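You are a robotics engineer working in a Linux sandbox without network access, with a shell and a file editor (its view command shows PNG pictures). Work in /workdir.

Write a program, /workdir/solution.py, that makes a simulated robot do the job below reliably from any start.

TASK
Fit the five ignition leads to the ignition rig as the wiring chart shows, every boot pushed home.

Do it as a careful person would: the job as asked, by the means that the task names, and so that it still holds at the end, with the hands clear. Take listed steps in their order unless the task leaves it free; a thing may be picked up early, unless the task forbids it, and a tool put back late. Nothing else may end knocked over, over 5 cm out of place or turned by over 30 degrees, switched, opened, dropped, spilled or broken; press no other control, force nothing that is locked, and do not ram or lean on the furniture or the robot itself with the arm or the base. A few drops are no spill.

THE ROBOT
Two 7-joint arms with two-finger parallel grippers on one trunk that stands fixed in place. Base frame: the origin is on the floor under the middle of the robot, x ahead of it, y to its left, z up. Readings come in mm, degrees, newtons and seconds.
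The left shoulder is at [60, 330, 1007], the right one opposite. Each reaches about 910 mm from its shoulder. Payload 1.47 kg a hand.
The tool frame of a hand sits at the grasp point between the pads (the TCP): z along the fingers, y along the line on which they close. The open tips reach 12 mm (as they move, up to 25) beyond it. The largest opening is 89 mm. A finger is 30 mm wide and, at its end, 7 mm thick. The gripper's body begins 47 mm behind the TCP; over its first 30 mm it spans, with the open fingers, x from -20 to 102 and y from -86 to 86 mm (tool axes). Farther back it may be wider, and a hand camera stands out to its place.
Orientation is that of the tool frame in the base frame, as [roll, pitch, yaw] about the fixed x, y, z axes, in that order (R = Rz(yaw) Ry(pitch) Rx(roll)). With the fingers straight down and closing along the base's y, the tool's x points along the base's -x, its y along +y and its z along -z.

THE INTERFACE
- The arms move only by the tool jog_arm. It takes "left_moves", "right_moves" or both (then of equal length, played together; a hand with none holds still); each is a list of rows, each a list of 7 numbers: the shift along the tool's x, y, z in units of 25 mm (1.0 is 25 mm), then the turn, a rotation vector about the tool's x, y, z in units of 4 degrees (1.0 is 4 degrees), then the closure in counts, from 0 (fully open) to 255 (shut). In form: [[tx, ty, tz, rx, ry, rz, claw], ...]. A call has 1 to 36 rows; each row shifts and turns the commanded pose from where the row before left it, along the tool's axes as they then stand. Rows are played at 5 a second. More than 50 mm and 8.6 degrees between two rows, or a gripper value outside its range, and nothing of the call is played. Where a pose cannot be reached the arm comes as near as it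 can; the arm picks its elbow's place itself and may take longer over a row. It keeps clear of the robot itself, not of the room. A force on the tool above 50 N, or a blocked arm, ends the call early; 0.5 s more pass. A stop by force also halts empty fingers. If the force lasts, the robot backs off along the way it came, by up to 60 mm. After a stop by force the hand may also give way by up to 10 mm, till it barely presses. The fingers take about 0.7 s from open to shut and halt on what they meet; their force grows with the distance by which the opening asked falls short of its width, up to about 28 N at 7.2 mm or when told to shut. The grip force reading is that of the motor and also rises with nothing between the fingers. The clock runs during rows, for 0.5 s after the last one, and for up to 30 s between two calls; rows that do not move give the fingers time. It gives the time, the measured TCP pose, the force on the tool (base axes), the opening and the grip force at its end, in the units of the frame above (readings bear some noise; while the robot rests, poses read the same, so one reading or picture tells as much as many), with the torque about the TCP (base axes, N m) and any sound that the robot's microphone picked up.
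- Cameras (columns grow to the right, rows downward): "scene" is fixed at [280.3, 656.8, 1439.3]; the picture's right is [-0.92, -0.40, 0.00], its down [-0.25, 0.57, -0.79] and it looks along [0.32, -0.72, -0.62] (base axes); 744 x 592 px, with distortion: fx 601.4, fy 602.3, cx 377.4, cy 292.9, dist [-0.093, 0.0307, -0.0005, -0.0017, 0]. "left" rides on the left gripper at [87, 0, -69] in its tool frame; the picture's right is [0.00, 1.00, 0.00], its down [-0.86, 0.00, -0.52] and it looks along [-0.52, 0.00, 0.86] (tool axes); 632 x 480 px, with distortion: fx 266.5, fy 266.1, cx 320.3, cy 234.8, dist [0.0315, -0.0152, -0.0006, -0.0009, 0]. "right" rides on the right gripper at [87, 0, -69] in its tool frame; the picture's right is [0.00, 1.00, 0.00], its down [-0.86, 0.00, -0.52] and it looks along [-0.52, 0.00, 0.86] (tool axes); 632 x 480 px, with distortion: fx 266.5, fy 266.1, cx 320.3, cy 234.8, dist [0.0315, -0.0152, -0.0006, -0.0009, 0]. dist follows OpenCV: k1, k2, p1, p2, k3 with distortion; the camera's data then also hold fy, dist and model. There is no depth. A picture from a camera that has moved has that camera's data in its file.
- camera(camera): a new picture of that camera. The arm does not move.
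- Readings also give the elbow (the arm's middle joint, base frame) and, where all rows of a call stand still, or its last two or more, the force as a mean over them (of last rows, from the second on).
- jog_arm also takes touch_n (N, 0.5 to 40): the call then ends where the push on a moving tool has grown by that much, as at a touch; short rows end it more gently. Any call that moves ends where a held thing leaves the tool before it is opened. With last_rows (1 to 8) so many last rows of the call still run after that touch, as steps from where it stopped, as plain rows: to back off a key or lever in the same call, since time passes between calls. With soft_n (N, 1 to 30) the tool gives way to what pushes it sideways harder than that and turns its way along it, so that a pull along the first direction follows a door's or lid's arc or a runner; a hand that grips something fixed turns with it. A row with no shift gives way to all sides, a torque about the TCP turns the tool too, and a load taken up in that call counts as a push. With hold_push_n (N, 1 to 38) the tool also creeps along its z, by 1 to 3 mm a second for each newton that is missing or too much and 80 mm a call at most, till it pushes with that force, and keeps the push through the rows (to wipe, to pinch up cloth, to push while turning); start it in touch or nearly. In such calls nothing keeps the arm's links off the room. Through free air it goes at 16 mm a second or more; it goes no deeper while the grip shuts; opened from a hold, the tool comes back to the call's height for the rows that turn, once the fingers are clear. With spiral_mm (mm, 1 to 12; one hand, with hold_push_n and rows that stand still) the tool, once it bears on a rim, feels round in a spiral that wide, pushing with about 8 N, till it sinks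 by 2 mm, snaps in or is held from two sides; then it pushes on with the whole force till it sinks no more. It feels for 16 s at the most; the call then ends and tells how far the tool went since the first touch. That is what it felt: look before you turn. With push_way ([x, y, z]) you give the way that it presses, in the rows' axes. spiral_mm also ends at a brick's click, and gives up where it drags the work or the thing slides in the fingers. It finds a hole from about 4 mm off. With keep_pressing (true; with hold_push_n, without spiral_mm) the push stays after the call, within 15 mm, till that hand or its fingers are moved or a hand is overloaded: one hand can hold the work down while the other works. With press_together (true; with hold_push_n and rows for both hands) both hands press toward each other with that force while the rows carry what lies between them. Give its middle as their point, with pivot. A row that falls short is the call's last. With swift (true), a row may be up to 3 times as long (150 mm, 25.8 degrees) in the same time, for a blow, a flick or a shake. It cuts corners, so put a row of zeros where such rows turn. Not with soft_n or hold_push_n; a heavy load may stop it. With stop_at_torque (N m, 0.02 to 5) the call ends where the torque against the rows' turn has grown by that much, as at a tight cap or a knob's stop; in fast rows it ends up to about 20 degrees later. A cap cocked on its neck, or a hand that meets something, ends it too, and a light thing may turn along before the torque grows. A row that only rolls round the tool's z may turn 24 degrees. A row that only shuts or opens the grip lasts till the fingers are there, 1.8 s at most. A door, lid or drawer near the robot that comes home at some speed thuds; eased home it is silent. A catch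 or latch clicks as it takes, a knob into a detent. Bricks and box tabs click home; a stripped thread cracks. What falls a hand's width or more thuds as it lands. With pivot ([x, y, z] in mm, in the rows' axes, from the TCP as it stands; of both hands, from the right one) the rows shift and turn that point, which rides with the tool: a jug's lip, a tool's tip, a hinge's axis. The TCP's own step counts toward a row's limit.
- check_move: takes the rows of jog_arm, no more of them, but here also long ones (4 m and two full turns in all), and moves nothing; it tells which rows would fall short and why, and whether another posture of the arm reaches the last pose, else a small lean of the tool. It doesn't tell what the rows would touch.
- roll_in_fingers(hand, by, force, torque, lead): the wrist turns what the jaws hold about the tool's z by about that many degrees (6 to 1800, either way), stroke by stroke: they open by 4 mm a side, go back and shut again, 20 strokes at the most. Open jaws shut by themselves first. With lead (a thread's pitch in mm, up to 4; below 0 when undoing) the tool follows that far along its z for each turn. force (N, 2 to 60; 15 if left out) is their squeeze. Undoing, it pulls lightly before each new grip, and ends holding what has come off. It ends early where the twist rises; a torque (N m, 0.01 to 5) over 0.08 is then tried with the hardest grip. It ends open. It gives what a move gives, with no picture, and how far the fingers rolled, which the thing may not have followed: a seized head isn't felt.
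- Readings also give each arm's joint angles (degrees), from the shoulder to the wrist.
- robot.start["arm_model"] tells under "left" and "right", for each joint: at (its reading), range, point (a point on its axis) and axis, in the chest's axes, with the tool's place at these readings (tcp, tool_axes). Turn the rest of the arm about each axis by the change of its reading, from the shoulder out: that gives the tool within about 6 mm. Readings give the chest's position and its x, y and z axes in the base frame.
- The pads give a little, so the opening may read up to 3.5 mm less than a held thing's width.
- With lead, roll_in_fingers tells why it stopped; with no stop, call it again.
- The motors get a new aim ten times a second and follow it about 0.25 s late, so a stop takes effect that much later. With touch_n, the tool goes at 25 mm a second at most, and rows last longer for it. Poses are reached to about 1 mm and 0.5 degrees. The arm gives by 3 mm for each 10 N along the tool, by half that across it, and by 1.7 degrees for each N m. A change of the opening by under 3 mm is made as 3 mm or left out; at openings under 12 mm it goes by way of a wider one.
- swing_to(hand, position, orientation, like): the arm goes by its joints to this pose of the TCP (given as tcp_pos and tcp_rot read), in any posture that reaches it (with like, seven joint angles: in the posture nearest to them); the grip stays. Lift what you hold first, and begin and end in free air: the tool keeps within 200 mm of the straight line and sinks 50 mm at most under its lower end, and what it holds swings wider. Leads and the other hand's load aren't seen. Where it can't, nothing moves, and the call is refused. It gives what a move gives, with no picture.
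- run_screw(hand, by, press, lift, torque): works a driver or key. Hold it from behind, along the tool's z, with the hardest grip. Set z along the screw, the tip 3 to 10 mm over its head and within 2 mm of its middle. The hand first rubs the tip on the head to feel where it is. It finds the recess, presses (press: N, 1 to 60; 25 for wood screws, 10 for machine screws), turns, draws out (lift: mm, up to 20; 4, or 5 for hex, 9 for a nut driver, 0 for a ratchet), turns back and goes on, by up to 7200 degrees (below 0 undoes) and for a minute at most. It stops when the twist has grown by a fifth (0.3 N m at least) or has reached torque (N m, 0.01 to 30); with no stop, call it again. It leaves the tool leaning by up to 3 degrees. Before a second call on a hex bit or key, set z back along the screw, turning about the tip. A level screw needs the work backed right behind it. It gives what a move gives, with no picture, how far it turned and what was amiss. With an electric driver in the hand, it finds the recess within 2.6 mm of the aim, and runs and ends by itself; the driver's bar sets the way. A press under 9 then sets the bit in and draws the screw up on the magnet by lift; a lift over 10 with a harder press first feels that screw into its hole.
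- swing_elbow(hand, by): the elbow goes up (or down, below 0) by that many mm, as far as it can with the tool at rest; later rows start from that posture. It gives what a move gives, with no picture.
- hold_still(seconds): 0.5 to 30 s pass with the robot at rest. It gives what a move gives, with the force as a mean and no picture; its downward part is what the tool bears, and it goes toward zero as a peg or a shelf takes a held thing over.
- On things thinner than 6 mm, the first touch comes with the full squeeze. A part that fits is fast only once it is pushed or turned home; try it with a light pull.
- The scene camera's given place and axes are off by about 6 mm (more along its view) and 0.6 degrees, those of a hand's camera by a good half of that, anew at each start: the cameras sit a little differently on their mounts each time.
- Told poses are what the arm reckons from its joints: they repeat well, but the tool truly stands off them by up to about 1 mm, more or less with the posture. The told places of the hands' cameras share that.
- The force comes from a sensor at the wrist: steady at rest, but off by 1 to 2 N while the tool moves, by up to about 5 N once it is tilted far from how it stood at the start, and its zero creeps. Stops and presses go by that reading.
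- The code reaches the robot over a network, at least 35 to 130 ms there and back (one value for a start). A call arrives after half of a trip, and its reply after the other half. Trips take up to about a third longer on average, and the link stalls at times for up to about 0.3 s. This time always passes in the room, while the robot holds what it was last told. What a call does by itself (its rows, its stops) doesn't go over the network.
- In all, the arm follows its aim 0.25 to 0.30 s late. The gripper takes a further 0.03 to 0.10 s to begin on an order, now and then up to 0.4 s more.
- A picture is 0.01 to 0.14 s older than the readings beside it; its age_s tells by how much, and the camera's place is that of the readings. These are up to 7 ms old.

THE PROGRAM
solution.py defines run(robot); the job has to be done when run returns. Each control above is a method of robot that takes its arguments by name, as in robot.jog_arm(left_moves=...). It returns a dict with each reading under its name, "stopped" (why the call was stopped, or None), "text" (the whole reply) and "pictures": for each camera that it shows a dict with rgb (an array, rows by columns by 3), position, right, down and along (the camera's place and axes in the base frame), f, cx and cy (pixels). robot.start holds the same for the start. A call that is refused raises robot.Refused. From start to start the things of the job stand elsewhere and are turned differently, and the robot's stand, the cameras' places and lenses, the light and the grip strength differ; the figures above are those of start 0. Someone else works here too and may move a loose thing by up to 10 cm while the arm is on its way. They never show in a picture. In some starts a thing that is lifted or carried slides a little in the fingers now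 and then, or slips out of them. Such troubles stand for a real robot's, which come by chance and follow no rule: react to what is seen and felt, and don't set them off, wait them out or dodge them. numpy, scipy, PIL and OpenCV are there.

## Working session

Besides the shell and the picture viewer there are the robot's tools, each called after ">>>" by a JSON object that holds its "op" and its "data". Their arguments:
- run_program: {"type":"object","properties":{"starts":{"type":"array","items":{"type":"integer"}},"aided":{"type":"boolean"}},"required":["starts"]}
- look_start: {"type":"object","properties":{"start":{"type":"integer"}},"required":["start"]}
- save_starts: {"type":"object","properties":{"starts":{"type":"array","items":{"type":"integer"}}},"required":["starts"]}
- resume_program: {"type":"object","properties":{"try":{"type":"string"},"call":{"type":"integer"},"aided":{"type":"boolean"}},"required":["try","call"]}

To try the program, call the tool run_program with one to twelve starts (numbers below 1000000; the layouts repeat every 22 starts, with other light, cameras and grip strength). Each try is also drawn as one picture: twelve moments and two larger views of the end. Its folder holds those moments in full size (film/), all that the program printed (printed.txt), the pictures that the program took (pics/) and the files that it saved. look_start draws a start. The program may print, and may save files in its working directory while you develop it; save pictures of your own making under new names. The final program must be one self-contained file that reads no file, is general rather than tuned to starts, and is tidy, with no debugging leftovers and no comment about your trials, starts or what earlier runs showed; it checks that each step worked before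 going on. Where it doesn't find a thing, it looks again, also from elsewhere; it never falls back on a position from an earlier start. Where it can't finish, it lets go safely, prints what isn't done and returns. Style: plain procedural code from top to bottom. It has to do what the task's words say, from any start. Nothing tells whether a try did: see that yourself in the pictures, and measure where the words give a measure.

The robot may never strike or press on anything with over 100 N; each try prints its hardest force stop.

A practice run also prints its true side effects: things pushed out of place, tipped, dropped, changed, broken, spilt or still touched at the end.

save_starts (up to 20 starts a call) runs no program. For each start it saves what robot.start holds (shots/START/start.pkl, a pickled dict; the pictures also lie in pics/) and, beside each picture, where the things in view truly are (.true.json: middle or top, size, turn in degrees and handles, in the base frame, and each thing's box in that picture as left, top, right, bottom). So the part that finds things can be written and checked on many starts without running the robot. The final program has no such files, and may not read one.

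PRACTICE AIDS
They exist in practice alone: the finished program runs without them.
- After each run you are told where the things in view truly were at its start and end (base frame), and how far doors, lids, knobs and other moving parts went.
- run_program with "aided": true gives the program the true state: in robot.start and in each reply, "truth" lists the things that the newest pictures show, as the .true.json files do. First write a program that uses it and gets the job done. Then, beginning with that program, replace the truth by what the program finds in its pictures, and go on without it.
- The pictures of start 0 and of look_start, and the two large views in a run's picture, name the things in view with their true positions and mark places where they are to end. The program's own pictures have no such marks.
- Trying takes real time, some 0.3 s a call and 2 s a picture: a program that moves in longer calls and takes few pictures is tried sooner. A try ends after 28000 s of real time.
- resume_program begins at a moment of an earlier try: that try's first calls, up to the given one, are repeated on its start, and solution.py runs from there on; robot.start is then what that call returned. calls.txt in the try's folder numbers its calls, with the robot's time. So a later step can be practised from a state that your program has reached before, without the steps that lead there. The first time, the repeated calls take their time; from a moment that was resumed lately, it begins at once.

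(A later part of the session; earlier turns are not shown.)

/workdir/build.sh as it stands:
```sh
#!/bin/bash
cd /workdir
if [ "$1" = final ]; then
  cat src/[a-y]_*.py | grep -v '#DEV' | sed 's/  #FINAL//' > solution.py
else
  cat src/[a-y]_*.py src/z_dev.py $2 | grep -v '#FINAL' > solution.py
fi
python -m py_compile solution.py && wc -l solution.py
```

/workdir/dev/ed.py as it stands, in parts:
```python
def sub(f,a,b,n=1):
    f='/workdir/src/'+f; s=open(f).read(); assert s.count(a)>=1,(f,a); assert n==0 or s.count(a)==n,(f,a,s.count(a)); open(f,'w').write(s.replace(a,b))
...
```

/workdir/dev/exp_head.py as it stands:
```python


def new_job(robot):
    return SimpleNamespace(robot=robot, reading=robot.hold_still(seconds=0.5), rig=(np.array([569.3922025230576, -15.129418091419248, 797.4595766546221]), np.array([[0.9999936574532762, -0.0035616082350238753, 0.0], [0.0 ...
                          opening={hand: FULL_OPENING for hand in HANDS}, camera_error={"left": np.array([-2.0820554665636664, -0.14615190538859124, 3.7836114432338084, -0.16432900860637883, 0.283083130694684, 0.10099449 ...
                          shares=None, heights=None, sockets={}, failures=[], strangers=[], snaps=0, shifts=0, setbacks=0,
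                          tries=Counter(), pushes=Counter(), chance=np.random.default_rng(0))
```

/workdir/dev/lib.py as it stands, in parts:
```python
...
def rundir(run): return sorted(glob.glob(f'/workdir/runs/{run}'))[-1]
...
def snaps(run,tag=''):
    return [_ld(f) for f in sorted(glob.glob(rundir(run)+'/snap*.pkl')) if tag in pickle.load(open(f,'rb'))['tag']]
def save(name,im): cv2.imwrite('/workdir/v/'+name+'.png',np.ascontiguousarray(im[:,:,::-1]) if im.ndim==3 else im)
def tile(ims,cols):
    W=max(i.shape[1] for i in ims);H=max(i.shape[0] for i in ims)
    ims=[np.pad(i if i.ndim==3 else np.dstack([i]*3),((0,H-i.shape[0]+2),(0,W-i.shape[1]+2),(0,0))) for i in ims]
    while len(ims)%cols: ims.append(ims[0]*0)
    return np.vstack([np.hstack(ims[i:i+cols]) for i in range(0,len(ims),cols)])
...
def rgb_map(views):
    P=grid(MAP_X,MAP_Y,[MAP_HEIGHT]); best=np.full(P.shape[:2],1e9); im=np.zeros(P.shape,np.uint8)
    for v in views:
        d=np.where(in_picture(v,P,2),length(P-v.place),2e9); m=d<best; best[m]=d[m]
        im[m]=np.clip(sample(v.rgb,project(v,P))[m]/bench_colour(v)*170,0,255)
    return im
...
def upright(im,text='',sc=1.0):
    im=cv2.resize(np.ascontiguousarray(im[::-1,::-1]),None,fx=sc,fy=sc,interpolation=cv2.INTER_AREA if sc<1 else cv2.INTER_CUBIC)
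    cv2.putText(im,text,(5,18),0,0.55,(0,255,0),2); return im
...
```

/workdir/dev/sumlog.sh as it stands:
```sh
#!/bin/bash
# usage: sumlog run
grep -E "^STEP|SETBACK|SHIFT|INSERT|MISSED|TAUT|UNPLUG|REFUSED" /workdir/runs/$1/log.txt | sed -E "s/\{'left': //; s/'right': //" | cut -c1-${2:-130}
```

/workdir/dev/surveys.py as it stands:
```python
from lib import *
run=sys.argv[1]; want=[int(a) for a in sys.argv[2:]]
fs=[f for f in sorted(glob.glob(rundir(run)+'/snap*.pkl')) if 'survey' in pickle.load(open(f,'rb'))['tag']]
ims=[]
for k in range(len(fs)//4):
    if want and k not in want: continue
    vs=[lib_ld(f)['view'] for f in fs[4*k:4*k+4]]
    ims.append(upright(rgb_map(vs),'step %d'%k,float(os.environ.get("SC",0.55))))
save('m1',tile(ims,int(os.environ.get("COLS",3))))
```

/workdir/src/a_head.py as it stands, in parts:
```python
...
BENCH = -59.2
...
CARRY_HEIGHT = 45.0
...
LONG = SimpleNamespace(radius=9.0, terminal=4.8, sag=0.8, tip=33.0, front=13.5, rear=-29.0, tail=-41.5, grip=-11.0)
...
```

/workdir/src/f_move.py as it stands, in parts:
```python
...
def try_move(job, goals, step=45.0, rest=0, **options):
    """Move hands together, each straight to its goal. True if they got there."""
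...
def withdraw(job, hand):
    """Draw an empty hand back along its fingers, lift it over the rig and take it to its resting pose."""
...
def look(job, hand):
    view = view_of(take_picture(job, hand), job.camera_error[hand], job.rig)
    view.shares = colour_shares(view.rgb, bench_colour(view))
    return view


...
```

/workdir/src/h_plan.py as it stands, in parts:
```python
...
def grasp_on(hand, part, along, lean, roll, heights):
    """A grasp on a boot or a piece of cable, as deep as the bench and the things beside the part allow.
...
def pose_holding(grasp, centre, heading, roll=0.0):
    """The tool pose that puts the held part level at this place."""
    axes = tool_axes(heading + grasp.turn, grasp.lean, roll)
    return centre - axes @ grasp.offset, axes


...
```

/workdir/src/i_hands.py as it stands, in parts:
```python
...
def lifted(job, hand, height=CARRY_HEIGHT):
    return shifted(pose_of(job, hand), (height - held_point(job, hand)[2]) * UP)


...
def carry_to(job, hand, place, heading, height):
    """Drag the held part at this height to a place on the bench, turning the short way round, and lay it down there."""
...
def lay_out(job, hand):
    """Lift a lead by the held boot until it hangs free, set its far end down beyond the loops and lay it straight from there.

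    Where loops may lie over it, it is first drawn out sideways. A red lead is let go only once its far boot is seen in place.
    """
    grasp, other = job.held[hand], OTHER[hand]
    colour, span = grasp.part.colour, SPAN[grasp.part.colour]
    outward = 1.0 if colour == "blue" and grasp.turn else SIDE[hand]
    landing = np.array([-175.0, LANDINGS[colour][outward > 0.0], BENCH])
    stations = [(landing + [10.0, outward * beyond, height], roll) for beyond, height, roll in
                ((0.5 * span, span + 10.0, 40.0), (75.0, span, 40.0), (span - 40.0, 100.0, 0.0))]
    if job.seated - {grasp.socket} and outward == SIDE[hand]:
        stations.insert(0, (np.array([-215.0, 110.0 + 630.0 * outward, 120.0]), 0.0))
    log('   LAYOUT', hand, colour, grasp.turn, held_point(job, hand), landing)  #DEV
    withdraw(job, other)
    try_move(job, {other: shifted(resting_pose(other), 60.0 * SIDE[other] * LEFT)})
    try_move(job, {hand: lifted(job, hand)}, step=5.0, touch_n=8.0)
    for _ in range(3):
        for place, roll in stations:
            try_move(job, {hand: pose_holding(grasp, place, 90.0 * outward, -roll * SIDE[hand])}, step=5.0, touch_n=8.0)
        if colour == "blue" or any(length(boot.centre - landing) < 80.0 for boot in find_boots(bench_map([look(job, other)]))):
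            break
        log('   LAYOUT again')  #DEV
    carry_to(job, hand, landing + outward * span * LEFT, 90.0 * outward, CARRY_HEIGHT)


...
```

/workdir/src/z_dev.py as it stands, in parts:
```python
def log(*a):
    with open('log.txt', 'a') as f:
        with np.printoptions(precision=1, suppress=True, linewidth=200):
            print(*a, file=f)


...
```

```bash
cd /workdir && grep -E "LAYOUT|LEAD|SETBACK|NOGRASP|lay_out|heard" runs/029_start115/log.txt | cut -c1-190 | sed -E 's/ w [0-9.]+ J \[[^]]*\]//'; cd dev && SC=0.6 COLS=2 python surveys.py 029_start115
```

```text
   LEAD red bur 0.0 ('l', [-172.0, 376.0], 36)
   LEAD red bur 0.0 ('l', [-184.0, 30.0], 150)
   LEAD blue bur 0.0 ('l', [-190.0, 6.0], 84) ('r', [-226.0, -330.0], -90)
   LAYOUT left red 0.0 [-171.7  377.7  -49.2] [-175.   -85.   -59.2]
  #20 847.4 lay_out R [-124.4 -300.6  190.5] [-7.9 -8.1 -0. ] F [ 0.6 -0.4  1. ]  
  #21 852.2 lay_out L [-180.4  370.9   63.8] [37.5 -0.3 -0.2] F [-0.5  1.2  0.2]  
  #22 860.0 lay_out L [-197.2  540.3   99.1] [62.6  0.2 -0.2] F [0.1 0.5 0. ]  
  #23 867.8 lay_out L [-214.4  712.2  134.5] [87.4  0.2 -0.4] F [-0.6  0.6 -0.3]  
  #24 869.1 lay_out L [-215.6  728.5  138.4] [90.   0.2 -0.3] F [-0.7  0.6 -0.3]  
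  #25 877.0 lay_out L [-205.9  583.5  234.1] [ 90.   -0.  -10.6] F [-0.2  0.4 -0.4]  
  #26 884.8 lay_out L [-194.8  435.6  331.8] [ 90.1   0.1 -21. ] F [ 0.1  0.6 -0.8]  
  #27 892.6 lay_out L [-183.5  287.1  428. ] [ 89.8   0.4 -31.5] F [-0.2  0.3 -2.5]  
  #28 898.8 lay_out L [-174.8  175.5  501.8] [ 90.    0.1 -39.2] F [ 0.6 -0.  -3.2]  
  #29 906.6 lay_out L [-177.7    5.5  494.3] [ 89.9   0.3 -40.2] F [ 0.6 -0.  -3.1]  
  #30 908.4 lay_out L [-178.5  -20.4  492.5] [ 89.9   0.3 -40.2] F [ 0.4  0.3 -2.8]  
  #31 916.2 lay_out L [-173.6  100.3  367.7] [ 90.    0.1 -28.5] F [ 0.2  0.1 -1.8]  
  #32 924.0 lay_out L [-170.5  222.7  240.3] [ 89.9   0.2 -17. ] F [-0.3  0.4 -0.8]  
  #33 931.8 lay_out L [-167.6  345.6  112.9] [90.   0.2 -5.1] F [-0.5  0.6  0.1]  
  #34 935.6 lay_out L [-165.8  398.3   59.1] [90.3  0.3 -0.1] F [-0.3  0.6  0.3]  
  #35 pic 7 right ['lay_out', 'hoist']
   LEAD red bur 0.0 ('l', [-176.0, 452.0], 90) ('r', [-188.0, -86.0], -84)
   LEAD red bur 2.0 ('r', [-188.0, 8.0], 78)
   LEAD blue bur 1.0 ('r', [-226.0, -330.0], -96)
   LAYOUT right red 0.0 [-190.5  -83.7  -50.2] [-175.   310.   -59.2]
  #64 987.6 lay_out L [-123.4  465.6  190.7] [ 7.8 -7.9 -0.1] F [-0.4  0.6  1.4] row 2 (right hand): the held thing left the tool; the commanded
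  #65 990.8 lay_out R [-192.5  -65.8   21.6] [-85.4  -0.2   0. ] F [-0.2  0.3 -0.1] row 13 (right hand): the force on the tool changed by as much as wa
  #66 998.7 lay_out R [-201.  -232.8   67.2] [-87.4  -0.2   0.1] F [-0.3 -0.1  0.7]  
  #67 1006.5 lay_out R [-209.8 -402.6  113.1] [-88.8  -0.1   0.1] F [0.1 0.8 0.4]  
  #68 1011.3 lay_out R [-215.5 -498.6  139.6] [-90.2  -0.2  -0.2] F [0.5 0.5 0.5]  
  #69 1019.1 lay_out R [-205.7 -352.1  235. ] [-90.1  -0.3  10.3] F [-0.2  0.4  0.7]  
  #70 1026.9 lay_out R [-196.2 -204.9  332.7] [-90.3  -0.4  21.4] F [-0.6  1.1  0.3]  
  #71 1034.6 lay_out R [-186.9  -57.6  430.7] [-90.2  -0.1  32.1] F [-0.5  1.4  0.1]  
  #72 1040.8 lay_out R [-180.3   54.8  505.6] [-90.5  -0.5  40.5] F [0.1 2.1 0.2]  
  #73 1048.0 lay_out R [-178.6  202.4  492.2] [-89.5   0.3  40.2] F [-0.5  1.7  0.1]  ['right hand out of reach, approached as far as the arm can: row 
  #74 1048.8 lay_out R [-177.6  202.8  491.2] [-89.6   0.3  40.1] F [-0.1  1.8  0. ]  ['right hand out of reach, approached as far as the arm can: row 
  #75 1056.6 lay_out R [-174.4   90.5  358.7] [-89.5   0.2  27.4] F [-0.3  1.2  0.3]  
  #76 1064.3 lay_out R [-170.   -26.1  223.7] [-89.5  -0.2  15.1] F [-0.1  0.7  0.6]  
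  #77 1072.1 lay_out R [-165.7 -140.4   88.2] [-89.5  -0.1   2.4] F [ 0.3 -0.   0.5]  
  #78 1074.3 lay_out R [-164.8 -165.1   60.8] [-89.5   0.2  -0.1] F [ 0.3 -0.   0.4]  
  #79 pic 14 left ['lay_out', 'hoist']
   LEAD red bur 0.0 ('l', [-220.0, 288.0], 72) ('r', [-172.0, -232.0], -72)
   LEAD blue bur 1.0 ('l', [-164.0, 2.0], 72) ('r', [-246.0, -326.0], -102)
   LAYOUT right blue 0.0 [-245.3 -323.3  -50.2] [-175.  -115.   -59.2]
  #109 1127.0 lay_out L [-123.4  501.5  190. ] [ 7.9 -8.  -0.1] F [-0.3  0.5  1.4]  
  #110 1132.0 lay_out R [-243.1 -312.4   64.9] [-99.9   0.2  -0.2] F [-0.1 -0.4  0.4]  
  #111 1139.8 lay_out R [-221.3 -470.8  125.5] [-91.9   0.2   0. ] F [-0.  -0.1  0.2]  
  #112 1142.1 lay_out R [-216.  -508.8  139.5] [-89.8   0.2   0.1] F [ 0.1 -0.   0.6]  
  #113 1149.9 lay_out R [-192.  -366.5  238. ] [-89.7   0.4  24.2] F [0.  0.9 0.4]  
  #114 1155.3 lay_out R [-176.7 -272.6  302.2] [-89.8   0.3  40.2] F [-0.2  1.7  0.5]  
  #115 1160.1 lay_out R [-177.  -179.4  294.1] [-90.   -0.   39.7] F [-0.3  1.5  0.5]  
  #116 1167.9 lay_out R [-170.7 -300.2  168.1] [-89.9  -0.   18.9] F [-0.3  0.7  0.8]  
  #117 1174.7 lay_out R [-164.2 -403.2   60.1] [-90.1  -0.1   0.6] F [ 0.3 -0.2  0.3]  
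   LEAD red bur 1.0 ('l', [-230.0, 226.0], 90)
   LEAD blue bur 0.0 ('l', [-160.0, -116.0], 84) ('r', [-174.0, -458.0], -90)
```

View /workdir/v/m1.png

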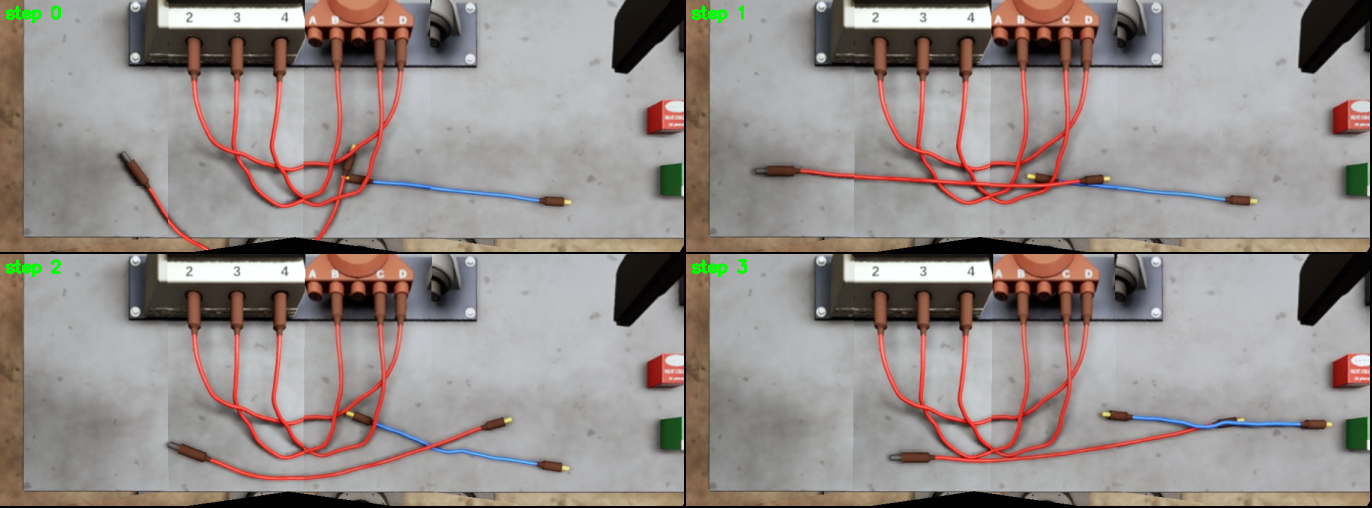

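```bash
cd /workdir/dev && cat > exp_lay2.py <<'E'

def run(robot):
    job = new_job(robot)
    job.opening["left"] = 0.0
    boot = SimpleNamespace(kind=LONG, colour="red", centre=np.array([-171.7, 377.7, -50.2]), heading=37.3, pitch=0.0)
    grasp = grasp_on("left", boot, -11.0, 0.0, 0.0, np.zeros((420, 1140)))
    job.held["left"] = grasp
    def see():
        look(job, "right"); robot.camera(camera="scene")
    try_move(job, {"left": lifted(job, "left")}, step=5.0, touch_n=8.0); see()
    for y, z, roll in ((184.0, 548.0, 40.0), (-10.0, 538.0, 40.0), (200.0, 320.0, 20.0), (413.0, 100.0, 0.0)):
        try_move(job, {"left": pose_holding(grasp, np.array([-165.0, y, BENCH + z]), 90.0, -roll)}, step=5.0, touch_n=8.0); see()
    carry_to(job, "left", np.array([-175.0, 453.0]), 90.0, CARRY_HEIGHT); see()
    withdraw(job, "left"); see()
E
cat exp_head.py exp_lay2.py > exp.py; cd .. && ./build.sh dev dev/exp.py
```

```text
1570 solution.py
```

>>> {"op": "resume_program", "data": {"try": "028_start115", "call": 442, "aided": true}}

```text
start 115: the program ran to its end; ended at 925 s after 34 calls; force stops 0; side effects: none; picture: runs/030_start115/film.png
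truly, at the start (base frame, mm): plug lead middle [333.0, 61.0, 744.0]; long boot middle [331.0, 335.0, 748.0], turned 0.0 degrees; short boot middle [328.0, -202.0, 747.0], turned 0.0 degrees; plug lead middle [474.0, 204.0, 745.0]; long boot middle [411.0, 471.0, 748.0], turned 13.0 degrees; short boot middle [523.0, -55.0, 754.0], turned 10.0 degrees; plug lead middle [522.0, 5.0, 744.0]; long boot middle [486.0, 277.0, 748.0], turned 8.0 degrees; short boot middle [554.0, -256.0, 747.0], turned 9.0 degrees; plug lead middle [436.0, 101.0, 744.0]; long boot middle [454.0, 374.0, 749.0], turned -10.0 degrees; short boot middle [420.0, -162.0, 747.0], turned -3.0 degrees; coil lead middle [507.0, -70.0, 747.0]; short boot middle [554.0, 92.0, 748.0], turned 169.0 degrees; short boot middle [483.0, -236.0, 747.0], turned -5.0 degrees
truly, at the end (base frame, mm): plug lead middle [420.0, 38.0, 771.0]; long boot middle [556.0, 130.0, 798.0], turned -89.0 degrees; short boot middle [560.0, -45.0, 798.0], turned 91.0 degrees; plug lead middle [353.0, 167.0, 750.0]; long boot middle [393.0, 437.0, 749.0], turned 178.0 degrees; short boot middle [355.0, -92.0, 748.0], turned 16.0 degrees; plug lead middle [442.0, 87.0, 775.0]; long boot middle [557.0, 250.0, 798.0], turned -88.0 degrees; short boot middle [560.0, -75.0, 798.0], turned 93.0 degrees; plug lead middle [420.0, 100.0, 771.0]; long boot middle [557.0, 190.0, 798.0], turned -88.0 degrees; short boot middle [560.0, 15.0, 798.0], turned 93.0 degrees; coil lead middle [337.0, -173.0, 745.0]; short boot middle [346.0, -5.0, 750.0], turned -125.0 degrees; short boot middle [336.0, -342.0, 749.0], turned -175.0 degrees; box of valve collets middle [480.0, -520.0, 756.0], turned -90.0 degrees
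```

```bash
cd /workdir/dev && python - <<'E'
from lib import *
fs=sorted(glob.glob(rundir('030_start115')+'/pics/*scene.png'))
print(fs)
ims=[cv2.resize(cv2.imread(f)[:,:,::-1],(500,398)) for f in fs[-7:]]
ims+=[upright(rgb_map([s['view']])[:,100:900],'',0.62) for s in snaps('030_start115')[2:]]
save('m1',tile(ims,4))
E
```

```text
['/workdir/runs/030_start115/pics/495_scene.png', '/workdir/runs/030_start115/pics/500_scene.png', '/workdir/runs/030_start115/pics/504_scene.png', '/workdir/runs/030_start115/pics/508_scene.png', '/workdir/runs/030_start115/pics/512_scene.png', '/workdir/runs/030_start115/pics/519_scene.png', '/workdir/runs/030_start115/pics/525_scene.png']
```

View /workdir/v/m1.png

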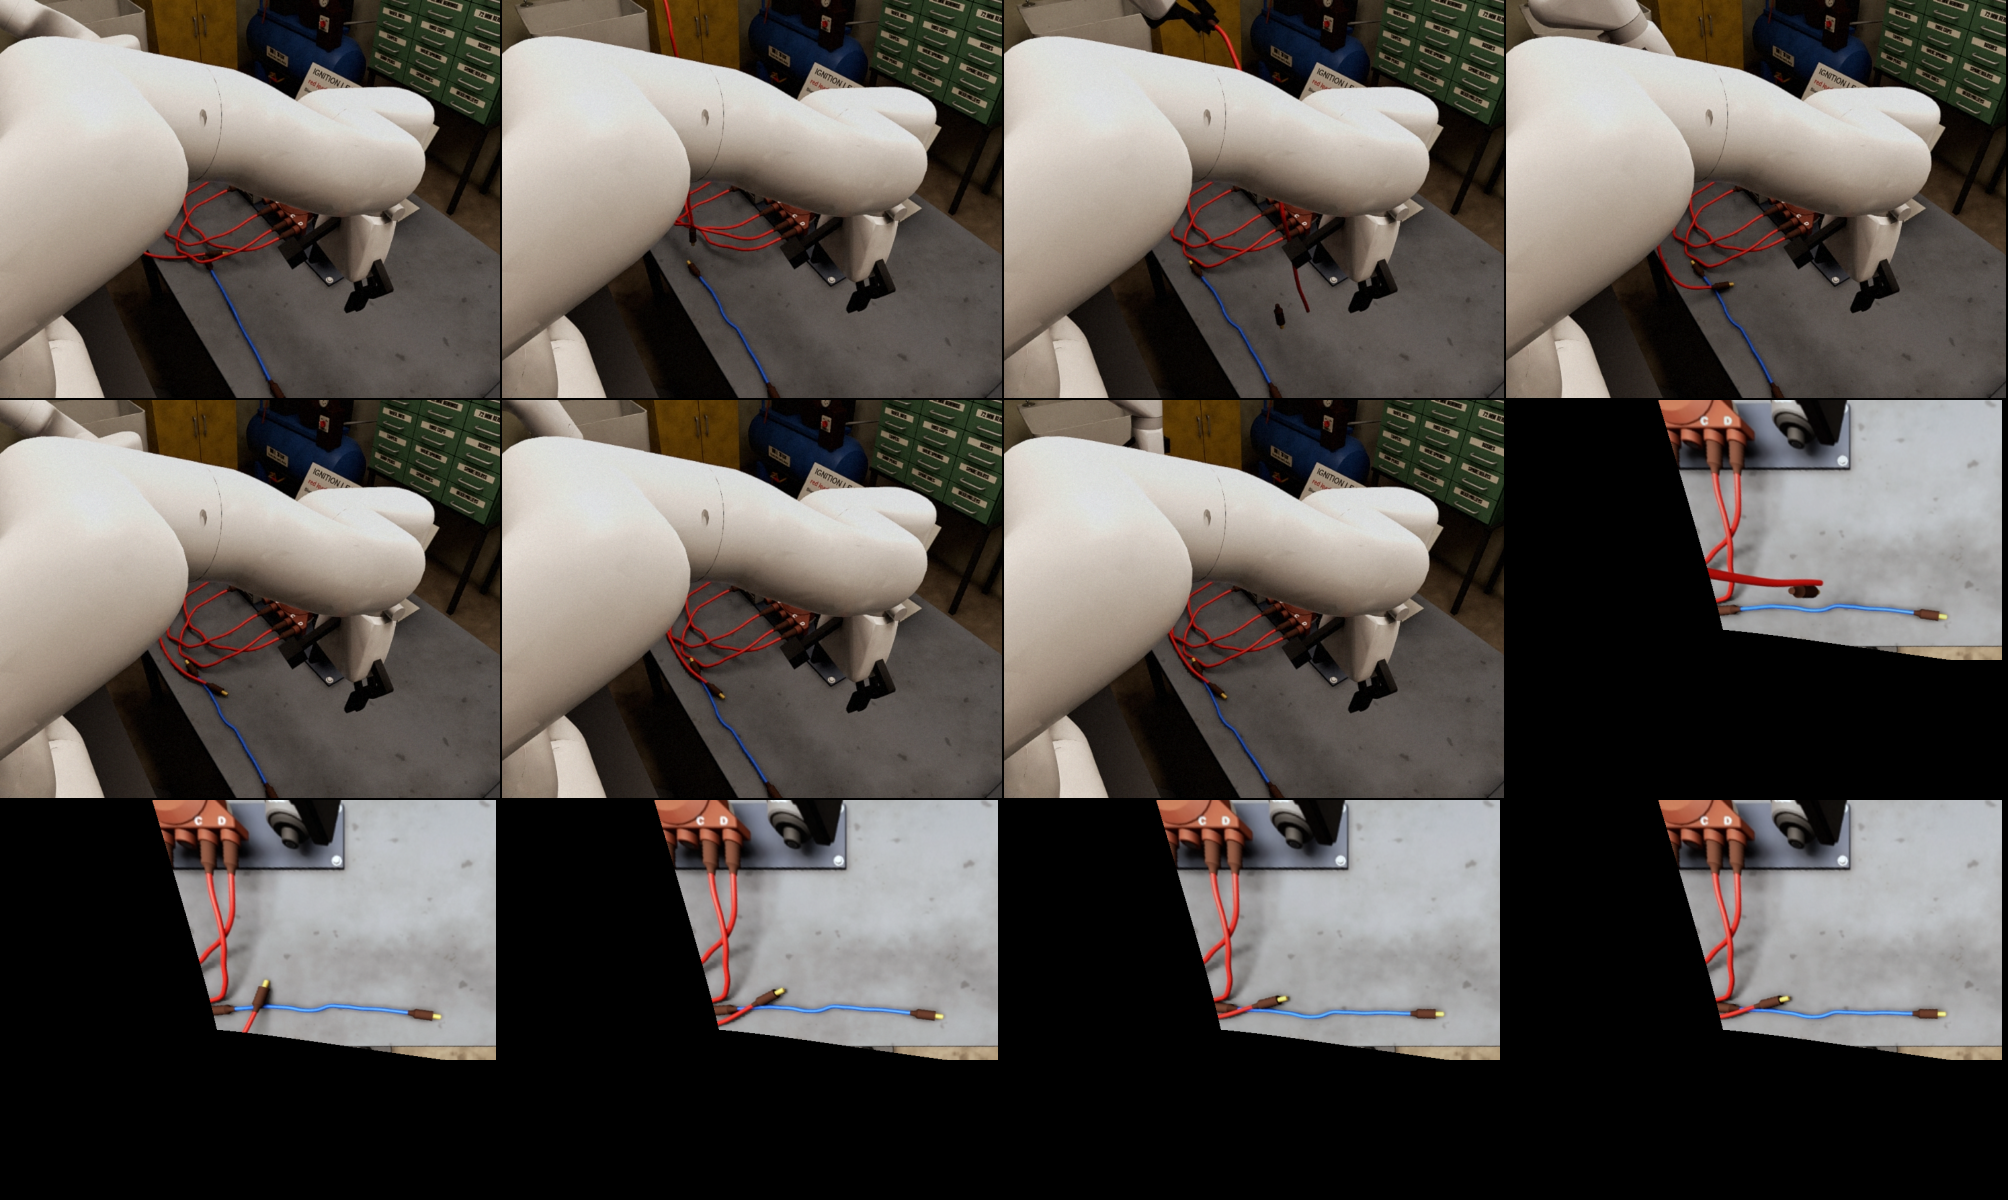

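```bash
cd /workdir/dev && python - <<'E'
from ed import *
sub('i_hands.py','''    stations = [(landing + [10.0, outward * beyond, height], roll) for beyond, height, roll in
                ((0.5 * span, span + 10.0, 40.0), (75.0, span, 40.0), (span - 40.0, 100.0, 0.0))]
''','''    stations = [(landing + [20.0, outward * beyond, height], roll) for beyond, height, roll in
                ((0.5 * span, span + 10.0, 40.0), (75.0, span, 40.0), (0.6 * span, 0.7 * span, 10.0), (span - 40.0, 100.0, 0.0))]
''')
E
cd .. && ./build.sh dev && dev/sumlog.sh 028_start114 150; grep -B6 -A1 "out of reach with this grip" runs/028_start114/log.txt | cut -c1-200;  grep -B6 -A1 "slipped" runs/028_start114/log.txt | cut -c1-200; cd dev; SC=0.55 COLS=3 python surveys.py 028_start114
```

```text
1548 solution.py
STEP red 4 C 0 t 65.0
   SHIFT 3.5 right blue 8.0 [ -52.  -192.   -51.2] -> [-220.  -450.   -59.2] -111 35
STEP red 4 C 0 t 137.1
   TAUT 462.8 470.5 True
SETBACK the lead slipped out of the right hand
STEP red 4 C 0 t 274.5
   TAUT 461.9 469.9 True
   MISSED C 0.0 0.0
   MISSED C 0.0 1.8
   MISSED C 0.0 -1.8
   MISSED C 1.6 0.9
   MISSED C -1.6 0.9
   MISSED C 1.6 -0.9
SETBACK socket C is out of reach with this grip
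STEP red 4 C 0 t 523.8
   TAUT 461.3 470.2 True
   INSERT C 0.0 0.0 [ 2.1  0.3 -1.3] [-3.2 -1.2 -1.3]
   INSERT 4 0.0 0.0 [ 0.8 -0.5 -0.4] [-7.   2.   0.4]
STEP red 3 B 0 t 642.0
   SHIFT 1.0 left red 9.0 [-152.   450.   -50.2] -> [-130.   430.   -59.2] 72 -10
STEP red 3 B 0 t 694.6
   TAUT 455.5 468.9 True
   INSERT B 0.0 0.0 [ 0.3  0.2 -0.5] [-2.6 -1.7  1.1]
   INSERT 3 0.0 0.0 [-0.2 -0.2 -0.5] [-1.8 -0.4 -2.2]
STEP red 2 D 0 t 808.1
   TAUT 463.5 481.6 False
SETBACK two boots turned out not to belong to one lead
STEP red 2 D 0 t 885.0
   SHIFT 4.9 right red 3.5 [-257.8  -37.3  -55.7] -> [-195.3 -144.3  -59.2] -85 36
STEP red 2 D 0 t 936.4
   TAUT 460.7 471.0 True
   INSERT D 0.0 0.0 [-0.3  0.3 -0.3] [-1.1  0.   0.7]
   INSERT 2 0.0 0.0 [ 1.1 -0.3 -0.5] [-6.1  1.1  0.2]
STEP red 1 A 0 t 1047.0
   SHIFT 1.8 left red 3.5 [-245.6  386.6  -55.7] -> [-214.3  384.2  -59.2] 86 19
STEP red 1 A 0 t 1092.4
   TAUT 463.3 470.5 True
   INSERT A 0.0 0.0 [ 0.4  0.3 -0.6] [-1.8  0.5  0.1]
   INSERT 1 0.0 0.0 [ 0.8 -0.2 -1.1] [-4.2 -0.9 -1.2]
STEP blue middle coil 0 t 1201.4
   INSERT middle 0.0 0.0 [ 1.2  0.4 -0.1] [-3.6 -1.7  2.7]
STEP blue middle coil 1 t 1273.0
   INSERT coil 0.0 0.0 [ 0.4 -0.  -1.7] [-1.2  0.6 -2.3]
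      unloaded [-2.3  0.5 -1. ]
   MISSED C 1.6 -0.9
  #214 415.9 draw_back R [-39.4 -27.7  18.1] [-0.1 -2.4  0.2] F [ 0.1 -0.7  0. ] w 14.9 J [  26   23    0  112    2   47 -155]  
  #215 416.9 line_up R [-39.  -30.1  19.7] [-0.1 -3.5  0.1] F [ 0.1 -0.6 -0.1] w 14.9 J [  25   24    1  111    2   48 -156]  
  #216 pic 43 right ['line_up', 'insert']
   INHAND [ 3.1  2.2 -3.5] 3.8
SETBACK socket C is out of reach with this grip
  #217 417.9 carry_to L [-133.3  302.2   62.9] [45.1  0.2 -0.2] F [ 0.4  0.4 -0.2] w 11.2 J [  19   -7   -5  143   -1   43 -120]  
  #81 178.6 set_opening R [-178.8 -405.   -29.5] [-97.4  -0.1 -14.1] F [ 0.1 -0.3  0.7] w 15.5 J [ -23   11    2  139   -5   44 -100]  
  #82 180.2 fit_red L [-125.5  108.6   -9.2] [ 81.8  -0.  -14. ] F [ 0.1  0.6 -0.1] w 12.1 J [ 47  14  -9 137 -16  17 -45] R [-178.1 -403.2   -9.6] [-97.5  -0.1 -14.1] F [-0.3 -1.2 -0.3] w 15.5 J [ -2
  #83 183.1 goes_taut L [-124.   118.6   -8.4] [ 81.7  -0.1 -14. ] F [-0.  -2.2 -0.1] w 12.1 J [ 46  13  -9 138 -16  17 -47] row 12 (left hand): the force on the tool changed by as much as was asked; 
   TAUT 462.8 470.5 True
  #84 185.1 fit_red L [-123.6   88.8   65.3] [ 81.8  -0.  -14. ] F [-0.3  0.4 -0.7] w 12.1 J [ 47   6  -7 132 -13  31 -47] R [-177.9 -371.2   65.9] [-97.4  -0.1 -14.1] F [-0.1 -0.6 -0.2] w 15.5 J [-20
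  #85 187.1 fit_red R [-141.  -243.    66.2] [-60.7  -0.4  -8.7] F [-0.4 -0.6 -0.1] w 0.0 J [  -9   -4   14  139   -3   54 -113] L [-127.4  169.2   65.9] [67.9  0.1 -8.7] F [ 0.5 -0.3 -0.3] w 12.1 J [
SETBACK the lead slipped out of the right hand
   LAYOUT left red 0.0 [-120.4  177.9   44.9] -85.0
```

View /workdir/v/m1.png

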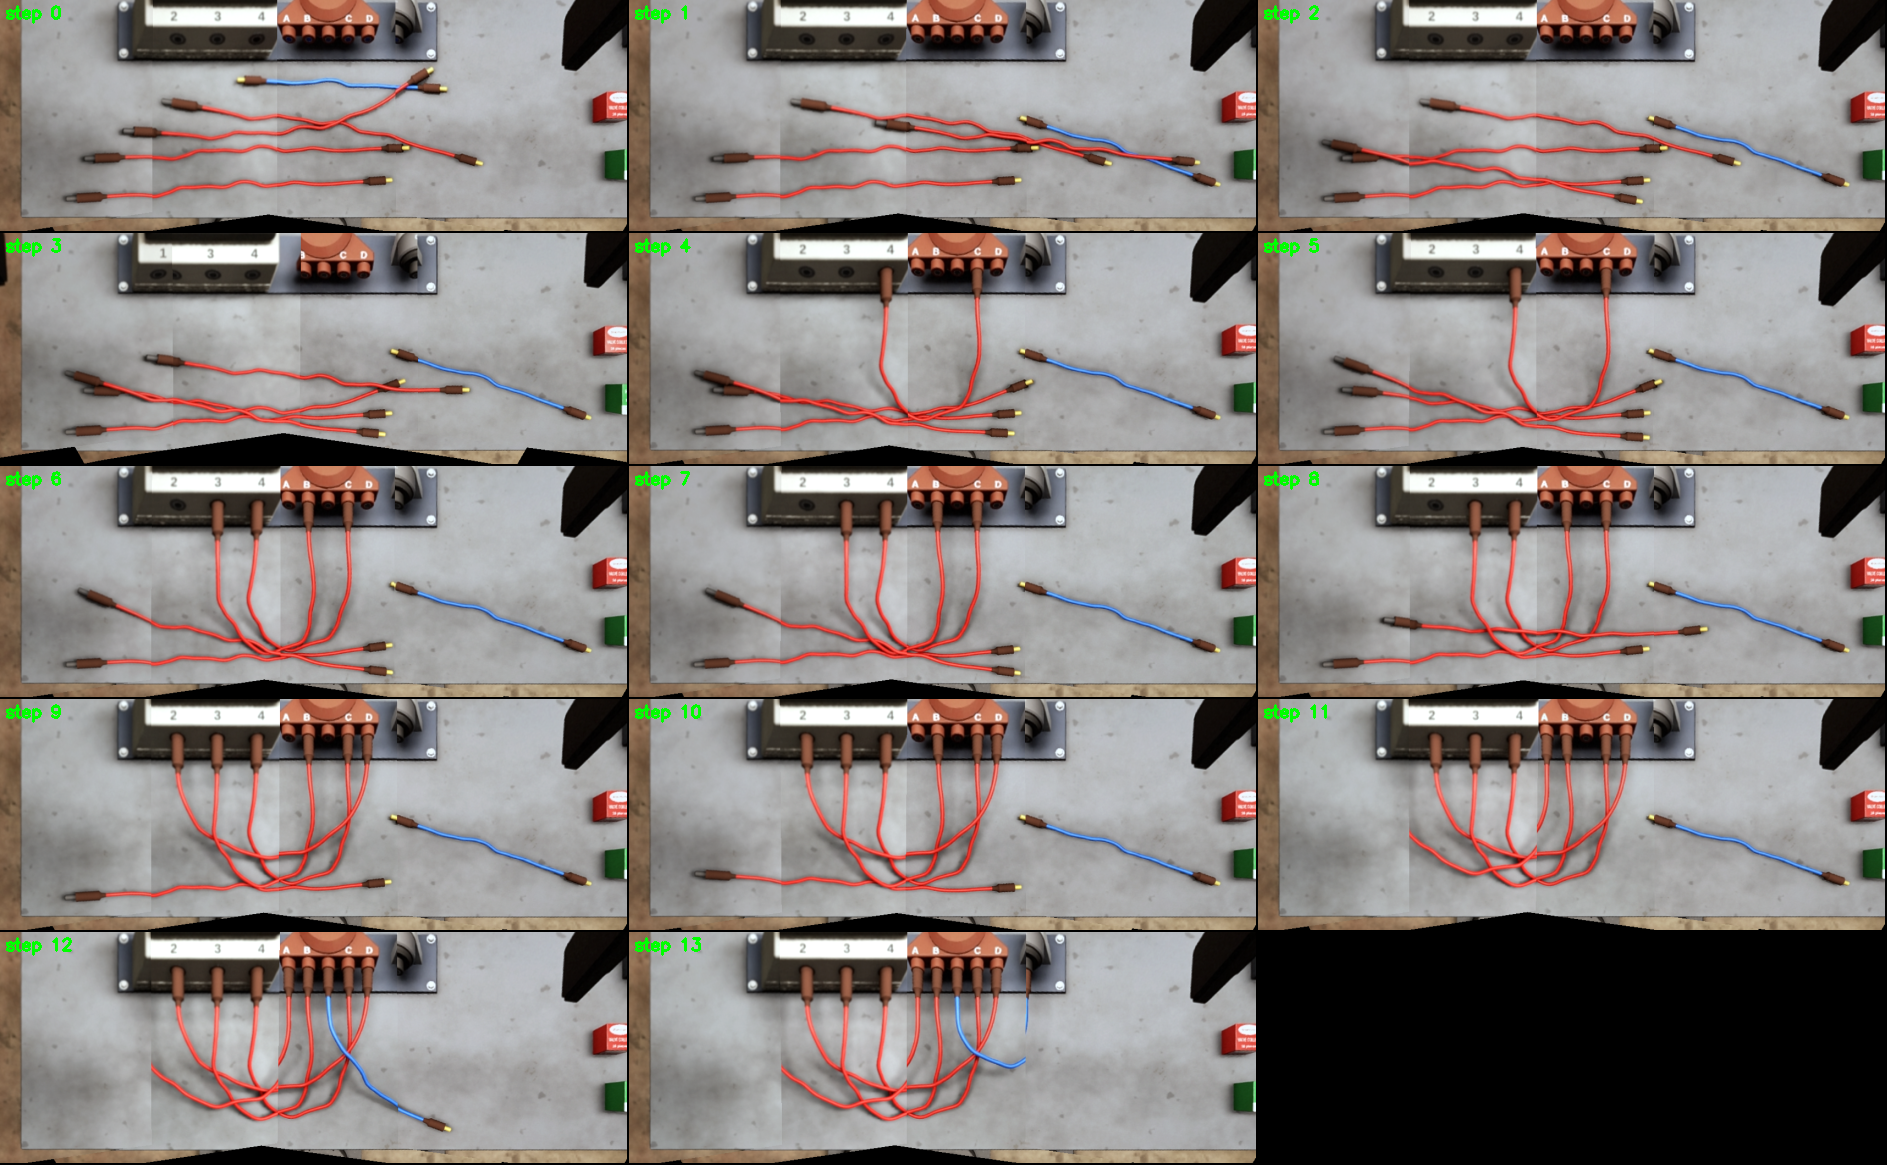

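```bash
cd /workdir && awk '/TAUT 461.9/,/out of reach with this grip/' runs/028_start114/log.txt | grep -vE "push_home" | cut -c1-150 | sed -E 's/ J \[[^]]*\]//' | head -70; grep -B14 "TAUT 461.9" runs/028_start114/log.txt | grep -E "GRASP|close_on|set_open" | cut -c1-170
```

```text
   TAUT 461.9 469.9 True
  #131 324.2 fit_red L [-80.7 239.9  63.8] [81.1 -0.   0. ] F [ 0.3  0.7 -0.3] w 11.2 R [-179.7 -212.1   63. ] [-105.8
  #132 328.4 fit_red R [-79.8 -30.3  63.4] [-0.2  0.1 -0.1] F [ 0.3 -0.7 -0.1] w 14.9 L [-133.3  302.1   63.1] 
  #133 329.8 line_up R [-42.7 -30.8  62.4] [ 0.2 -0.3  0.1] F [ 0.3 -0.7  0. ] w 14.9  
  #134 332.8 line_up R [-44.  -29.3  18.6] [ 0.3  0.2 -0.1] F [ 0.2 -0.7  0.4] w 14.9  
  #135 pic 36 right ['line_up', 'insert']
   INHAND [ 2.7  2.  -3.8] 3.2
  #136 333.9 line_up R [-39.9 -29.9  19.6] [-0.4 -3.6  0.1] F [ 0.1 -0.7  0.1] w 14.9  
  #137 pic 37 right ['line_up', 'insert']
   INHAND [ 2.7  2.2 -3.6] 3.6
  #138 335.9 insert R [-33.6 -29.8  20.1] [ 0.1 -3.6  0.1] F [ 0.1 -0.8 -0.2] w 14.9  
      push -2.8 [-1.2 -0.2  1.3]
      push -2.8 [-5.8 -1.2  3.2]
      push -2.4 [-6.8  0.1  1.3]
      push -2.1 [-10.2  -1.3   2.2]
      push 0.3 [-7.4  0.3  0.3]
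      push 0.8 [-10.4   0.3  -0.1]
      push 1.2 [-12.4   0.3   0.2]
      push 3.2 [-12.3   0.5  -1.6]
      push 3.3 [-15.5  -0.4  -1.1]
      push 3.5 [-17.    0.3  -1.4]
      unloaded [-2.2  0.7  1.1]
   MISSED C 0.0 0.0
  #150 348.3 draw_back R [-39.3 -30.3  21.4] [-0.2 -1.8  0.2] F [-0.1 -0.4 -0.3] w 14.9  
  #151 349.3 line_up R [-40.1 -29.7  19.8] [-0.2 -3.7  0.1] F [ 0.3 -0.6  0.1] w 14.9  
  #152 pic 38 right ['line_up', 'insert']
   INHAND [ 2.6  2.2 -3.4] 3.6
  #153 351.3 insert R [-34.  -29.8  21.8] [ 0.3 -3.2  0. ] F [-0.  -0.8 -0.1] w 14.9  
      push -1.6 [-0.1  0.3  0.2]
      push -1.6 [-4.6 -0.8  1.8]
      push -0.3 [-5.4 -0.5  1.4]
      push 0.3 [-8.6 -1.2  2.5]
      push 0.7 [-9.9 -1.6  1. ]
      push 1.1 [-11.   -1.   -0.4]
      push 3.1 [-10.7   0.2  -1.8]
      push 3.2 [-14.5  -0.5   1.3]
      push 3.3 [-17.9  -1.3   1.5]
      unloaded [ 0.3  0.9 -1.1]
   MISSED C 0.0 1.8
  #164 363.3 draw_back R [-39.  -29.4  21.2] [ 0.1 -1.9  0.3] F [-0.  -0.4 -0.4] w 14.9  
  #165 364.3 line_up R [-40.3 -30.4  19.8] [ 0.1 -3.4 -0.1] F [ 0.1 -0.3 -0.3] w 14.9  
  #166 pic 39 right ['line_up', 'insert']
   INHAND [ 2.6  1.9 -3.6] 2.9
  #167 366.2 insert R [-34.  -30.7  18.5] [ 0.1 -3.8  0.1] F [-0.  -0.4 -0.5] w 14.9  
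      push -3.1 [-0.6 -0.1  0.4]
      push -3.1 [-5.7 -1.6  2.8]
      push -3.0 [-7.9 -0.8  2.4]
      push -3.0 [-11.3  -1.3   1. ]
      push -3.0 [-13.1  -1.2   0.4]
      push -3.1 [-15.1  -0.2  -0.3]
      unloaded [-2.3  0.2 -0.7]
   MISSED C 0.0 -1.8
  #175 374.8 draw_back R [-39.3 -30.   17.8] [-0.2 -2.5  0.2] F [ 0.2 -0.7 -0.3] w 14.9  
  #176 375.8 line_up R [-39.2 -30.1  19.6] [-0.2 -3.6  0.1] F [ 0.2 -0.8 -0.2] w 14.9  
  #177 pic 40 right ['line_up', 'insert']
   INHAND [ 3.   2.  -3.2] 3.2
  #178 377.8 insert R [-34.3 -28.7  20.7] [ 0.3 -3.6  0.1] F [ 0.1 -0.4  0. ] w 14.9  
      push -3.1 [-0.  -0.5  0.3]
      push -3.2 [-5.3 -1.9  2.8]
      push -3.1 [-9.2 -2.6  2.9]
      push -2.6 [-10.7  -1.7   1.7]
      push -2.3 [-12.3  -1.5   1.7]
      push 0.7 [-10.    0.2  -1.2]
      push 2.8 [-9.2  0.2 -1.6]
      push 2.9 [-11.7   0.3  -2.5]
      push 2.9 [-15.5   0.2  -0.5]
      unloaded [-0.1  0.3 -0.7]
   MISSED C 1.6 0.9
  #189 389.6 draw_back R [-39.9 -29.1  21.8] [ 0.1 -2.4  0.3] F [ 0.1 -0.5 -0.3] w 14.9  
  #190 390.6 line_up R [-39.1 -30.4  19.6] [ 0.1 -3.  -0. ] F [ 0.2 -0.5 -0.4] w 14.9  
   GRASP left 9.0 along -11.0 turn 0.0 lean 0.0 roll 0.0 depth 6.5
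  #119 297.4 close_on L [-82.3 261.7  -3.8] [80.7  0.2  0. ] F [ 0.2 -0.1  0.1] w 24.8 J [ 21  12  -4 133   1  34 -82]  
  #120 300.4 close_on L [-82.  261.8 -31.1] [81.2  0.2 -0.1] F [ 0.2 -0.   0.1] w 24.8 J [ 21  17  -3 134   2  30 -82]  
  #121 301.8 set_opening L [-82.2 261.6 -31.1] [81.1 -0.   0. ] F [ 0.5 -0.3 -0.1] w 11.5 J [ 21  16  -3 134   2  30 -83]  
   GRASP right 8.0 along -10.0 turn 0.0 lean 0.0 roll 0.0 depth 6.5
  #126 313.6 close_on R [-180.3 -246.4   -4.5] [-106.5   -0.    -0.1] F [ 0.2 -0.5  0.3] w 22.9 J [ 17  -6 -14 157  -3  29 -68]  
  #127 316.6 close_on R [-179.8 -246.1  -32.3] [-105.9   -0.    -0.1] F [-0.  -0.7  0.2] w 22.9 J [ 17   0 -14 157   0  23 -71]  
  #128 317.8 set_opening R [-180.  -246.1  -32.3] [-105.9    0.1    0.4] F [ 0.1 -0.4 -0.1] w 14.9 J [ 17   0 -14 158  -1  22 -70]  
```

```bash
cd /workdir/dev && cat > t50.py <<'E'
import re,glob,sys,numpy as np
rows=[]
for f in sorted(glob.glob('/workdir/runs/0*/log.txt')):
    n=int(f.split('/')[-2][:3])
    if n<int(sys.argv[1]): continue
    push=[];inh=None
    for l in open(f):
        if 'INHAND' in l: inh=[float(x) for x in re.findall(r'-?\d+\.\d*',l)]
        m=re.match(r'\s+push (\S+) \[(.*)\]',l)
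        if m: push.append([float(m[1])]+[float(x) for x in m[2].split()])
        m=re.match(r'\s+(INSERT|MISSED) (\S+) (\S+) (\S+)',l)
        if m and push:
            p=np.array(push); hard=p[-p[:,1]>14]
            rows.append((f.split('/')[-2],m[1],m[2],m[3],m[4],p[0,0],hard[0,0] if len(hard) else np.nan,p[-1,0],-p[:,1].min(),inh)); push=[]
        if 'SETBACK' in l or 'STEP' in l: push=[]
for long in (0,1):
    ok=[r for r in rows if r[1]=='INSERT' and r[2].isdigit()==long]
    print('long',long,len(ok))
    for i,nm in ((5,'first'),(6,'hard'),(7,'last'),(8,'force')): print('  ',nm,np.nanpercentile([r[i] for r in ok],[0,5,25,50,75,95,100]).round(1))
    print('   inhand',np.percentile([r[9][:3] for r in ok if r[9]],[0,5,25,50,75,95,100],axis=0).round(1).T)
for r in rows:
    if r[1]=='MISSED' or r[5]<-0.5 or (r[9] and abs(r[9][0])>1.6): print(r)
E
python t50.py 16
```

```text
long 0 206
   first [-0.3  1.3  2.6  3.2  3.8  4.5  5.1]
   hard [ 0.2  6.8  7.8  8.4  9.3 10.4 13.3]
   last [11.  11.8 12.8 13.2 13.8 15.  16.3]
   force [10.3 11.5 15.6 19.6 23.4 38.3 42.6]
   inhand [[ -2.8  -1.   -0.4   0.1   0.5   1.    1.3]
 [ -1.6  -0.9  -0.3   0.    0.2   0.5   4. ]
 [-29.5  -2.8   0.2   0.7   1.5   6.5  11.4]]
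long 1 141
   first [0.9 2.4 3.2 4.1 4.8 5.4 5.8]
   hard [ 1.3  3.8 14.4 15.2 15.8 16.7 17.5]
   last [17.9 18.6 19.8 20.2 20.8 21.8 22.5]
   force [10.  11.6 14.7 19.1 24.2 30.2 40.8]
   inhand [[ -1.3  -0.3   0.6   1.    1.4   1.8  26.8]
 [-33.2  -0.9  -0.2   0.1   0.4   0.8   1.2]
 [ -8.9  -2.9  -0.1   0.3   0.6   2.7  16.4]]
('017_start78', 'INSERT', '3', '0.0', '0.0', np.float64(3.0), nan, np.float64(19.7), np.float64(12.2), [1.9, 0.4, 0.1, 0.6])
('017_start78', 'INSERT', '1', '0.0', '0.0', np.float64(3.9), np.float64(14.1), np.float64(17.9), np.float64(15.9), [1.9, 0.4, 1.1, 0.6])
('018_start79', 'INSERT', '4', '0.0', '0.0', np.float64(4.8), np.float64(15.7), np.float64(21.2), np.float64(23.6), [26.8, -33.2, 16.4, 629.9])
('018_start79', 'INSERT', '1', '0.0', '0.0', np.float64(4.2), np.float64(14.1), np.float64(19.8), np.float64(21.0), [1.9, 1.2, -0.4, 1.0])
('020_start106', 'INSERT', '3', '0.0', '0.0', np.float64(4.9), np.float64(14.3), np.float64(20.0), np.float64(21.2), [1.7, 1.0, 0.3, 0.7])
('020_start86', 'INSERT', '4', '0.0', '0.0', np.float64(0.9), np.float64(14.3), np.float64(19.9), np.float64(24.4), [1.8, 0.2, 0.3, 0.7])
('020_start86', 'INSERT', 'coil', '0.0', '0.0', np.float64(5.1), np.float64(11.4), np.float64(14.5), np.float64(14.9), [-1.9, -1.4, 5.2, 1.7])
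('024_start91', 'INSERT', '2', '0.0', '0.0', np.float64(4.8), np.float64(14.4), np.float64(18.9), np.float64(21.9), [1.8, 0.6, -0.2, 0.5])
('024_start95', 'INSERT', 'B', '0.0', '0.0', np.float64(5.1), np.float64(10.9), np.float64(16.3), np.float64(25.3), [-2.8, -1.6, 11.4, 2.6])
('025_start90', 'INSERT', '4', '0.0', '0.0', np.float64(4.5), np.float64(14.1), np.float64(20.1), np.float64(22.3), [1.7, 0.9, 0.0, 0.7])
('025_start90', 'INSERT', '3', '0.0', '0.0', np.float64(2.9), nan, np.float64(20.8), np.float64(14.0), [1.7, 0.8, -0.1, 0.6])
('025_start90', 'INSERT', '2', '0.0', '0.0', np.float64(5.4), nan, np.float64(19.0), np.float64(12.5), [2.2, 0.8, -0.6, 0.8])
('025_start91', 'INSERT', 'D', '0.0', '0.0', np.float64(4.5), nan, np.float64(15.1), np.float64(12.3), [-2.4, -1.1, 9.2, 1.3])
('028_start114', 'MISSED', 'C', '0.0', '0.0', np.float64(-2.8), np.float64(3.3), np.float64(3.5), np.float64(17.0), [2.7, 2.2, -3.6, 3.6])
('028_start114', 'MISSED', 'C', '0.0', '1.8', np.float64(-1.6), np.float64(3.2), np.float64(3.3), np.float64(17.9), [2.6, 2.2, -3.4, 3.6])
('028_start114', 'MISSED', 'C', '0.0', '-1.8', np.float64(-3.1), np.float64(-3.1), np.float64(-3.1), np.float64(15.1), [2.6, 1.9, -3.6, 2.9])
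('028_start114', 'MISSED', 'C', '1.6', '0.9', np.float64(-3.1), np.float64(2.9), np.float64(2.9), np.float64(15.5), [3.0, 2.0, -3.2, 3.2])
('028_start114', 'MISSED', 'C', '-1.6', '0.9', np.float64(-2.6), np.float64(3.1), np.float64(3.3), np.float64(16.6), [2.8, 2.0, -3.6, 3.0])
('028_start114', 'MISSED', 'C', '1.6', '-0.9', np.float64(-3.5), np.float64(-3.5), np.float64(-3.5), np.float64(17.1), [2.8, 2.2, -3.5, 3.7])
```

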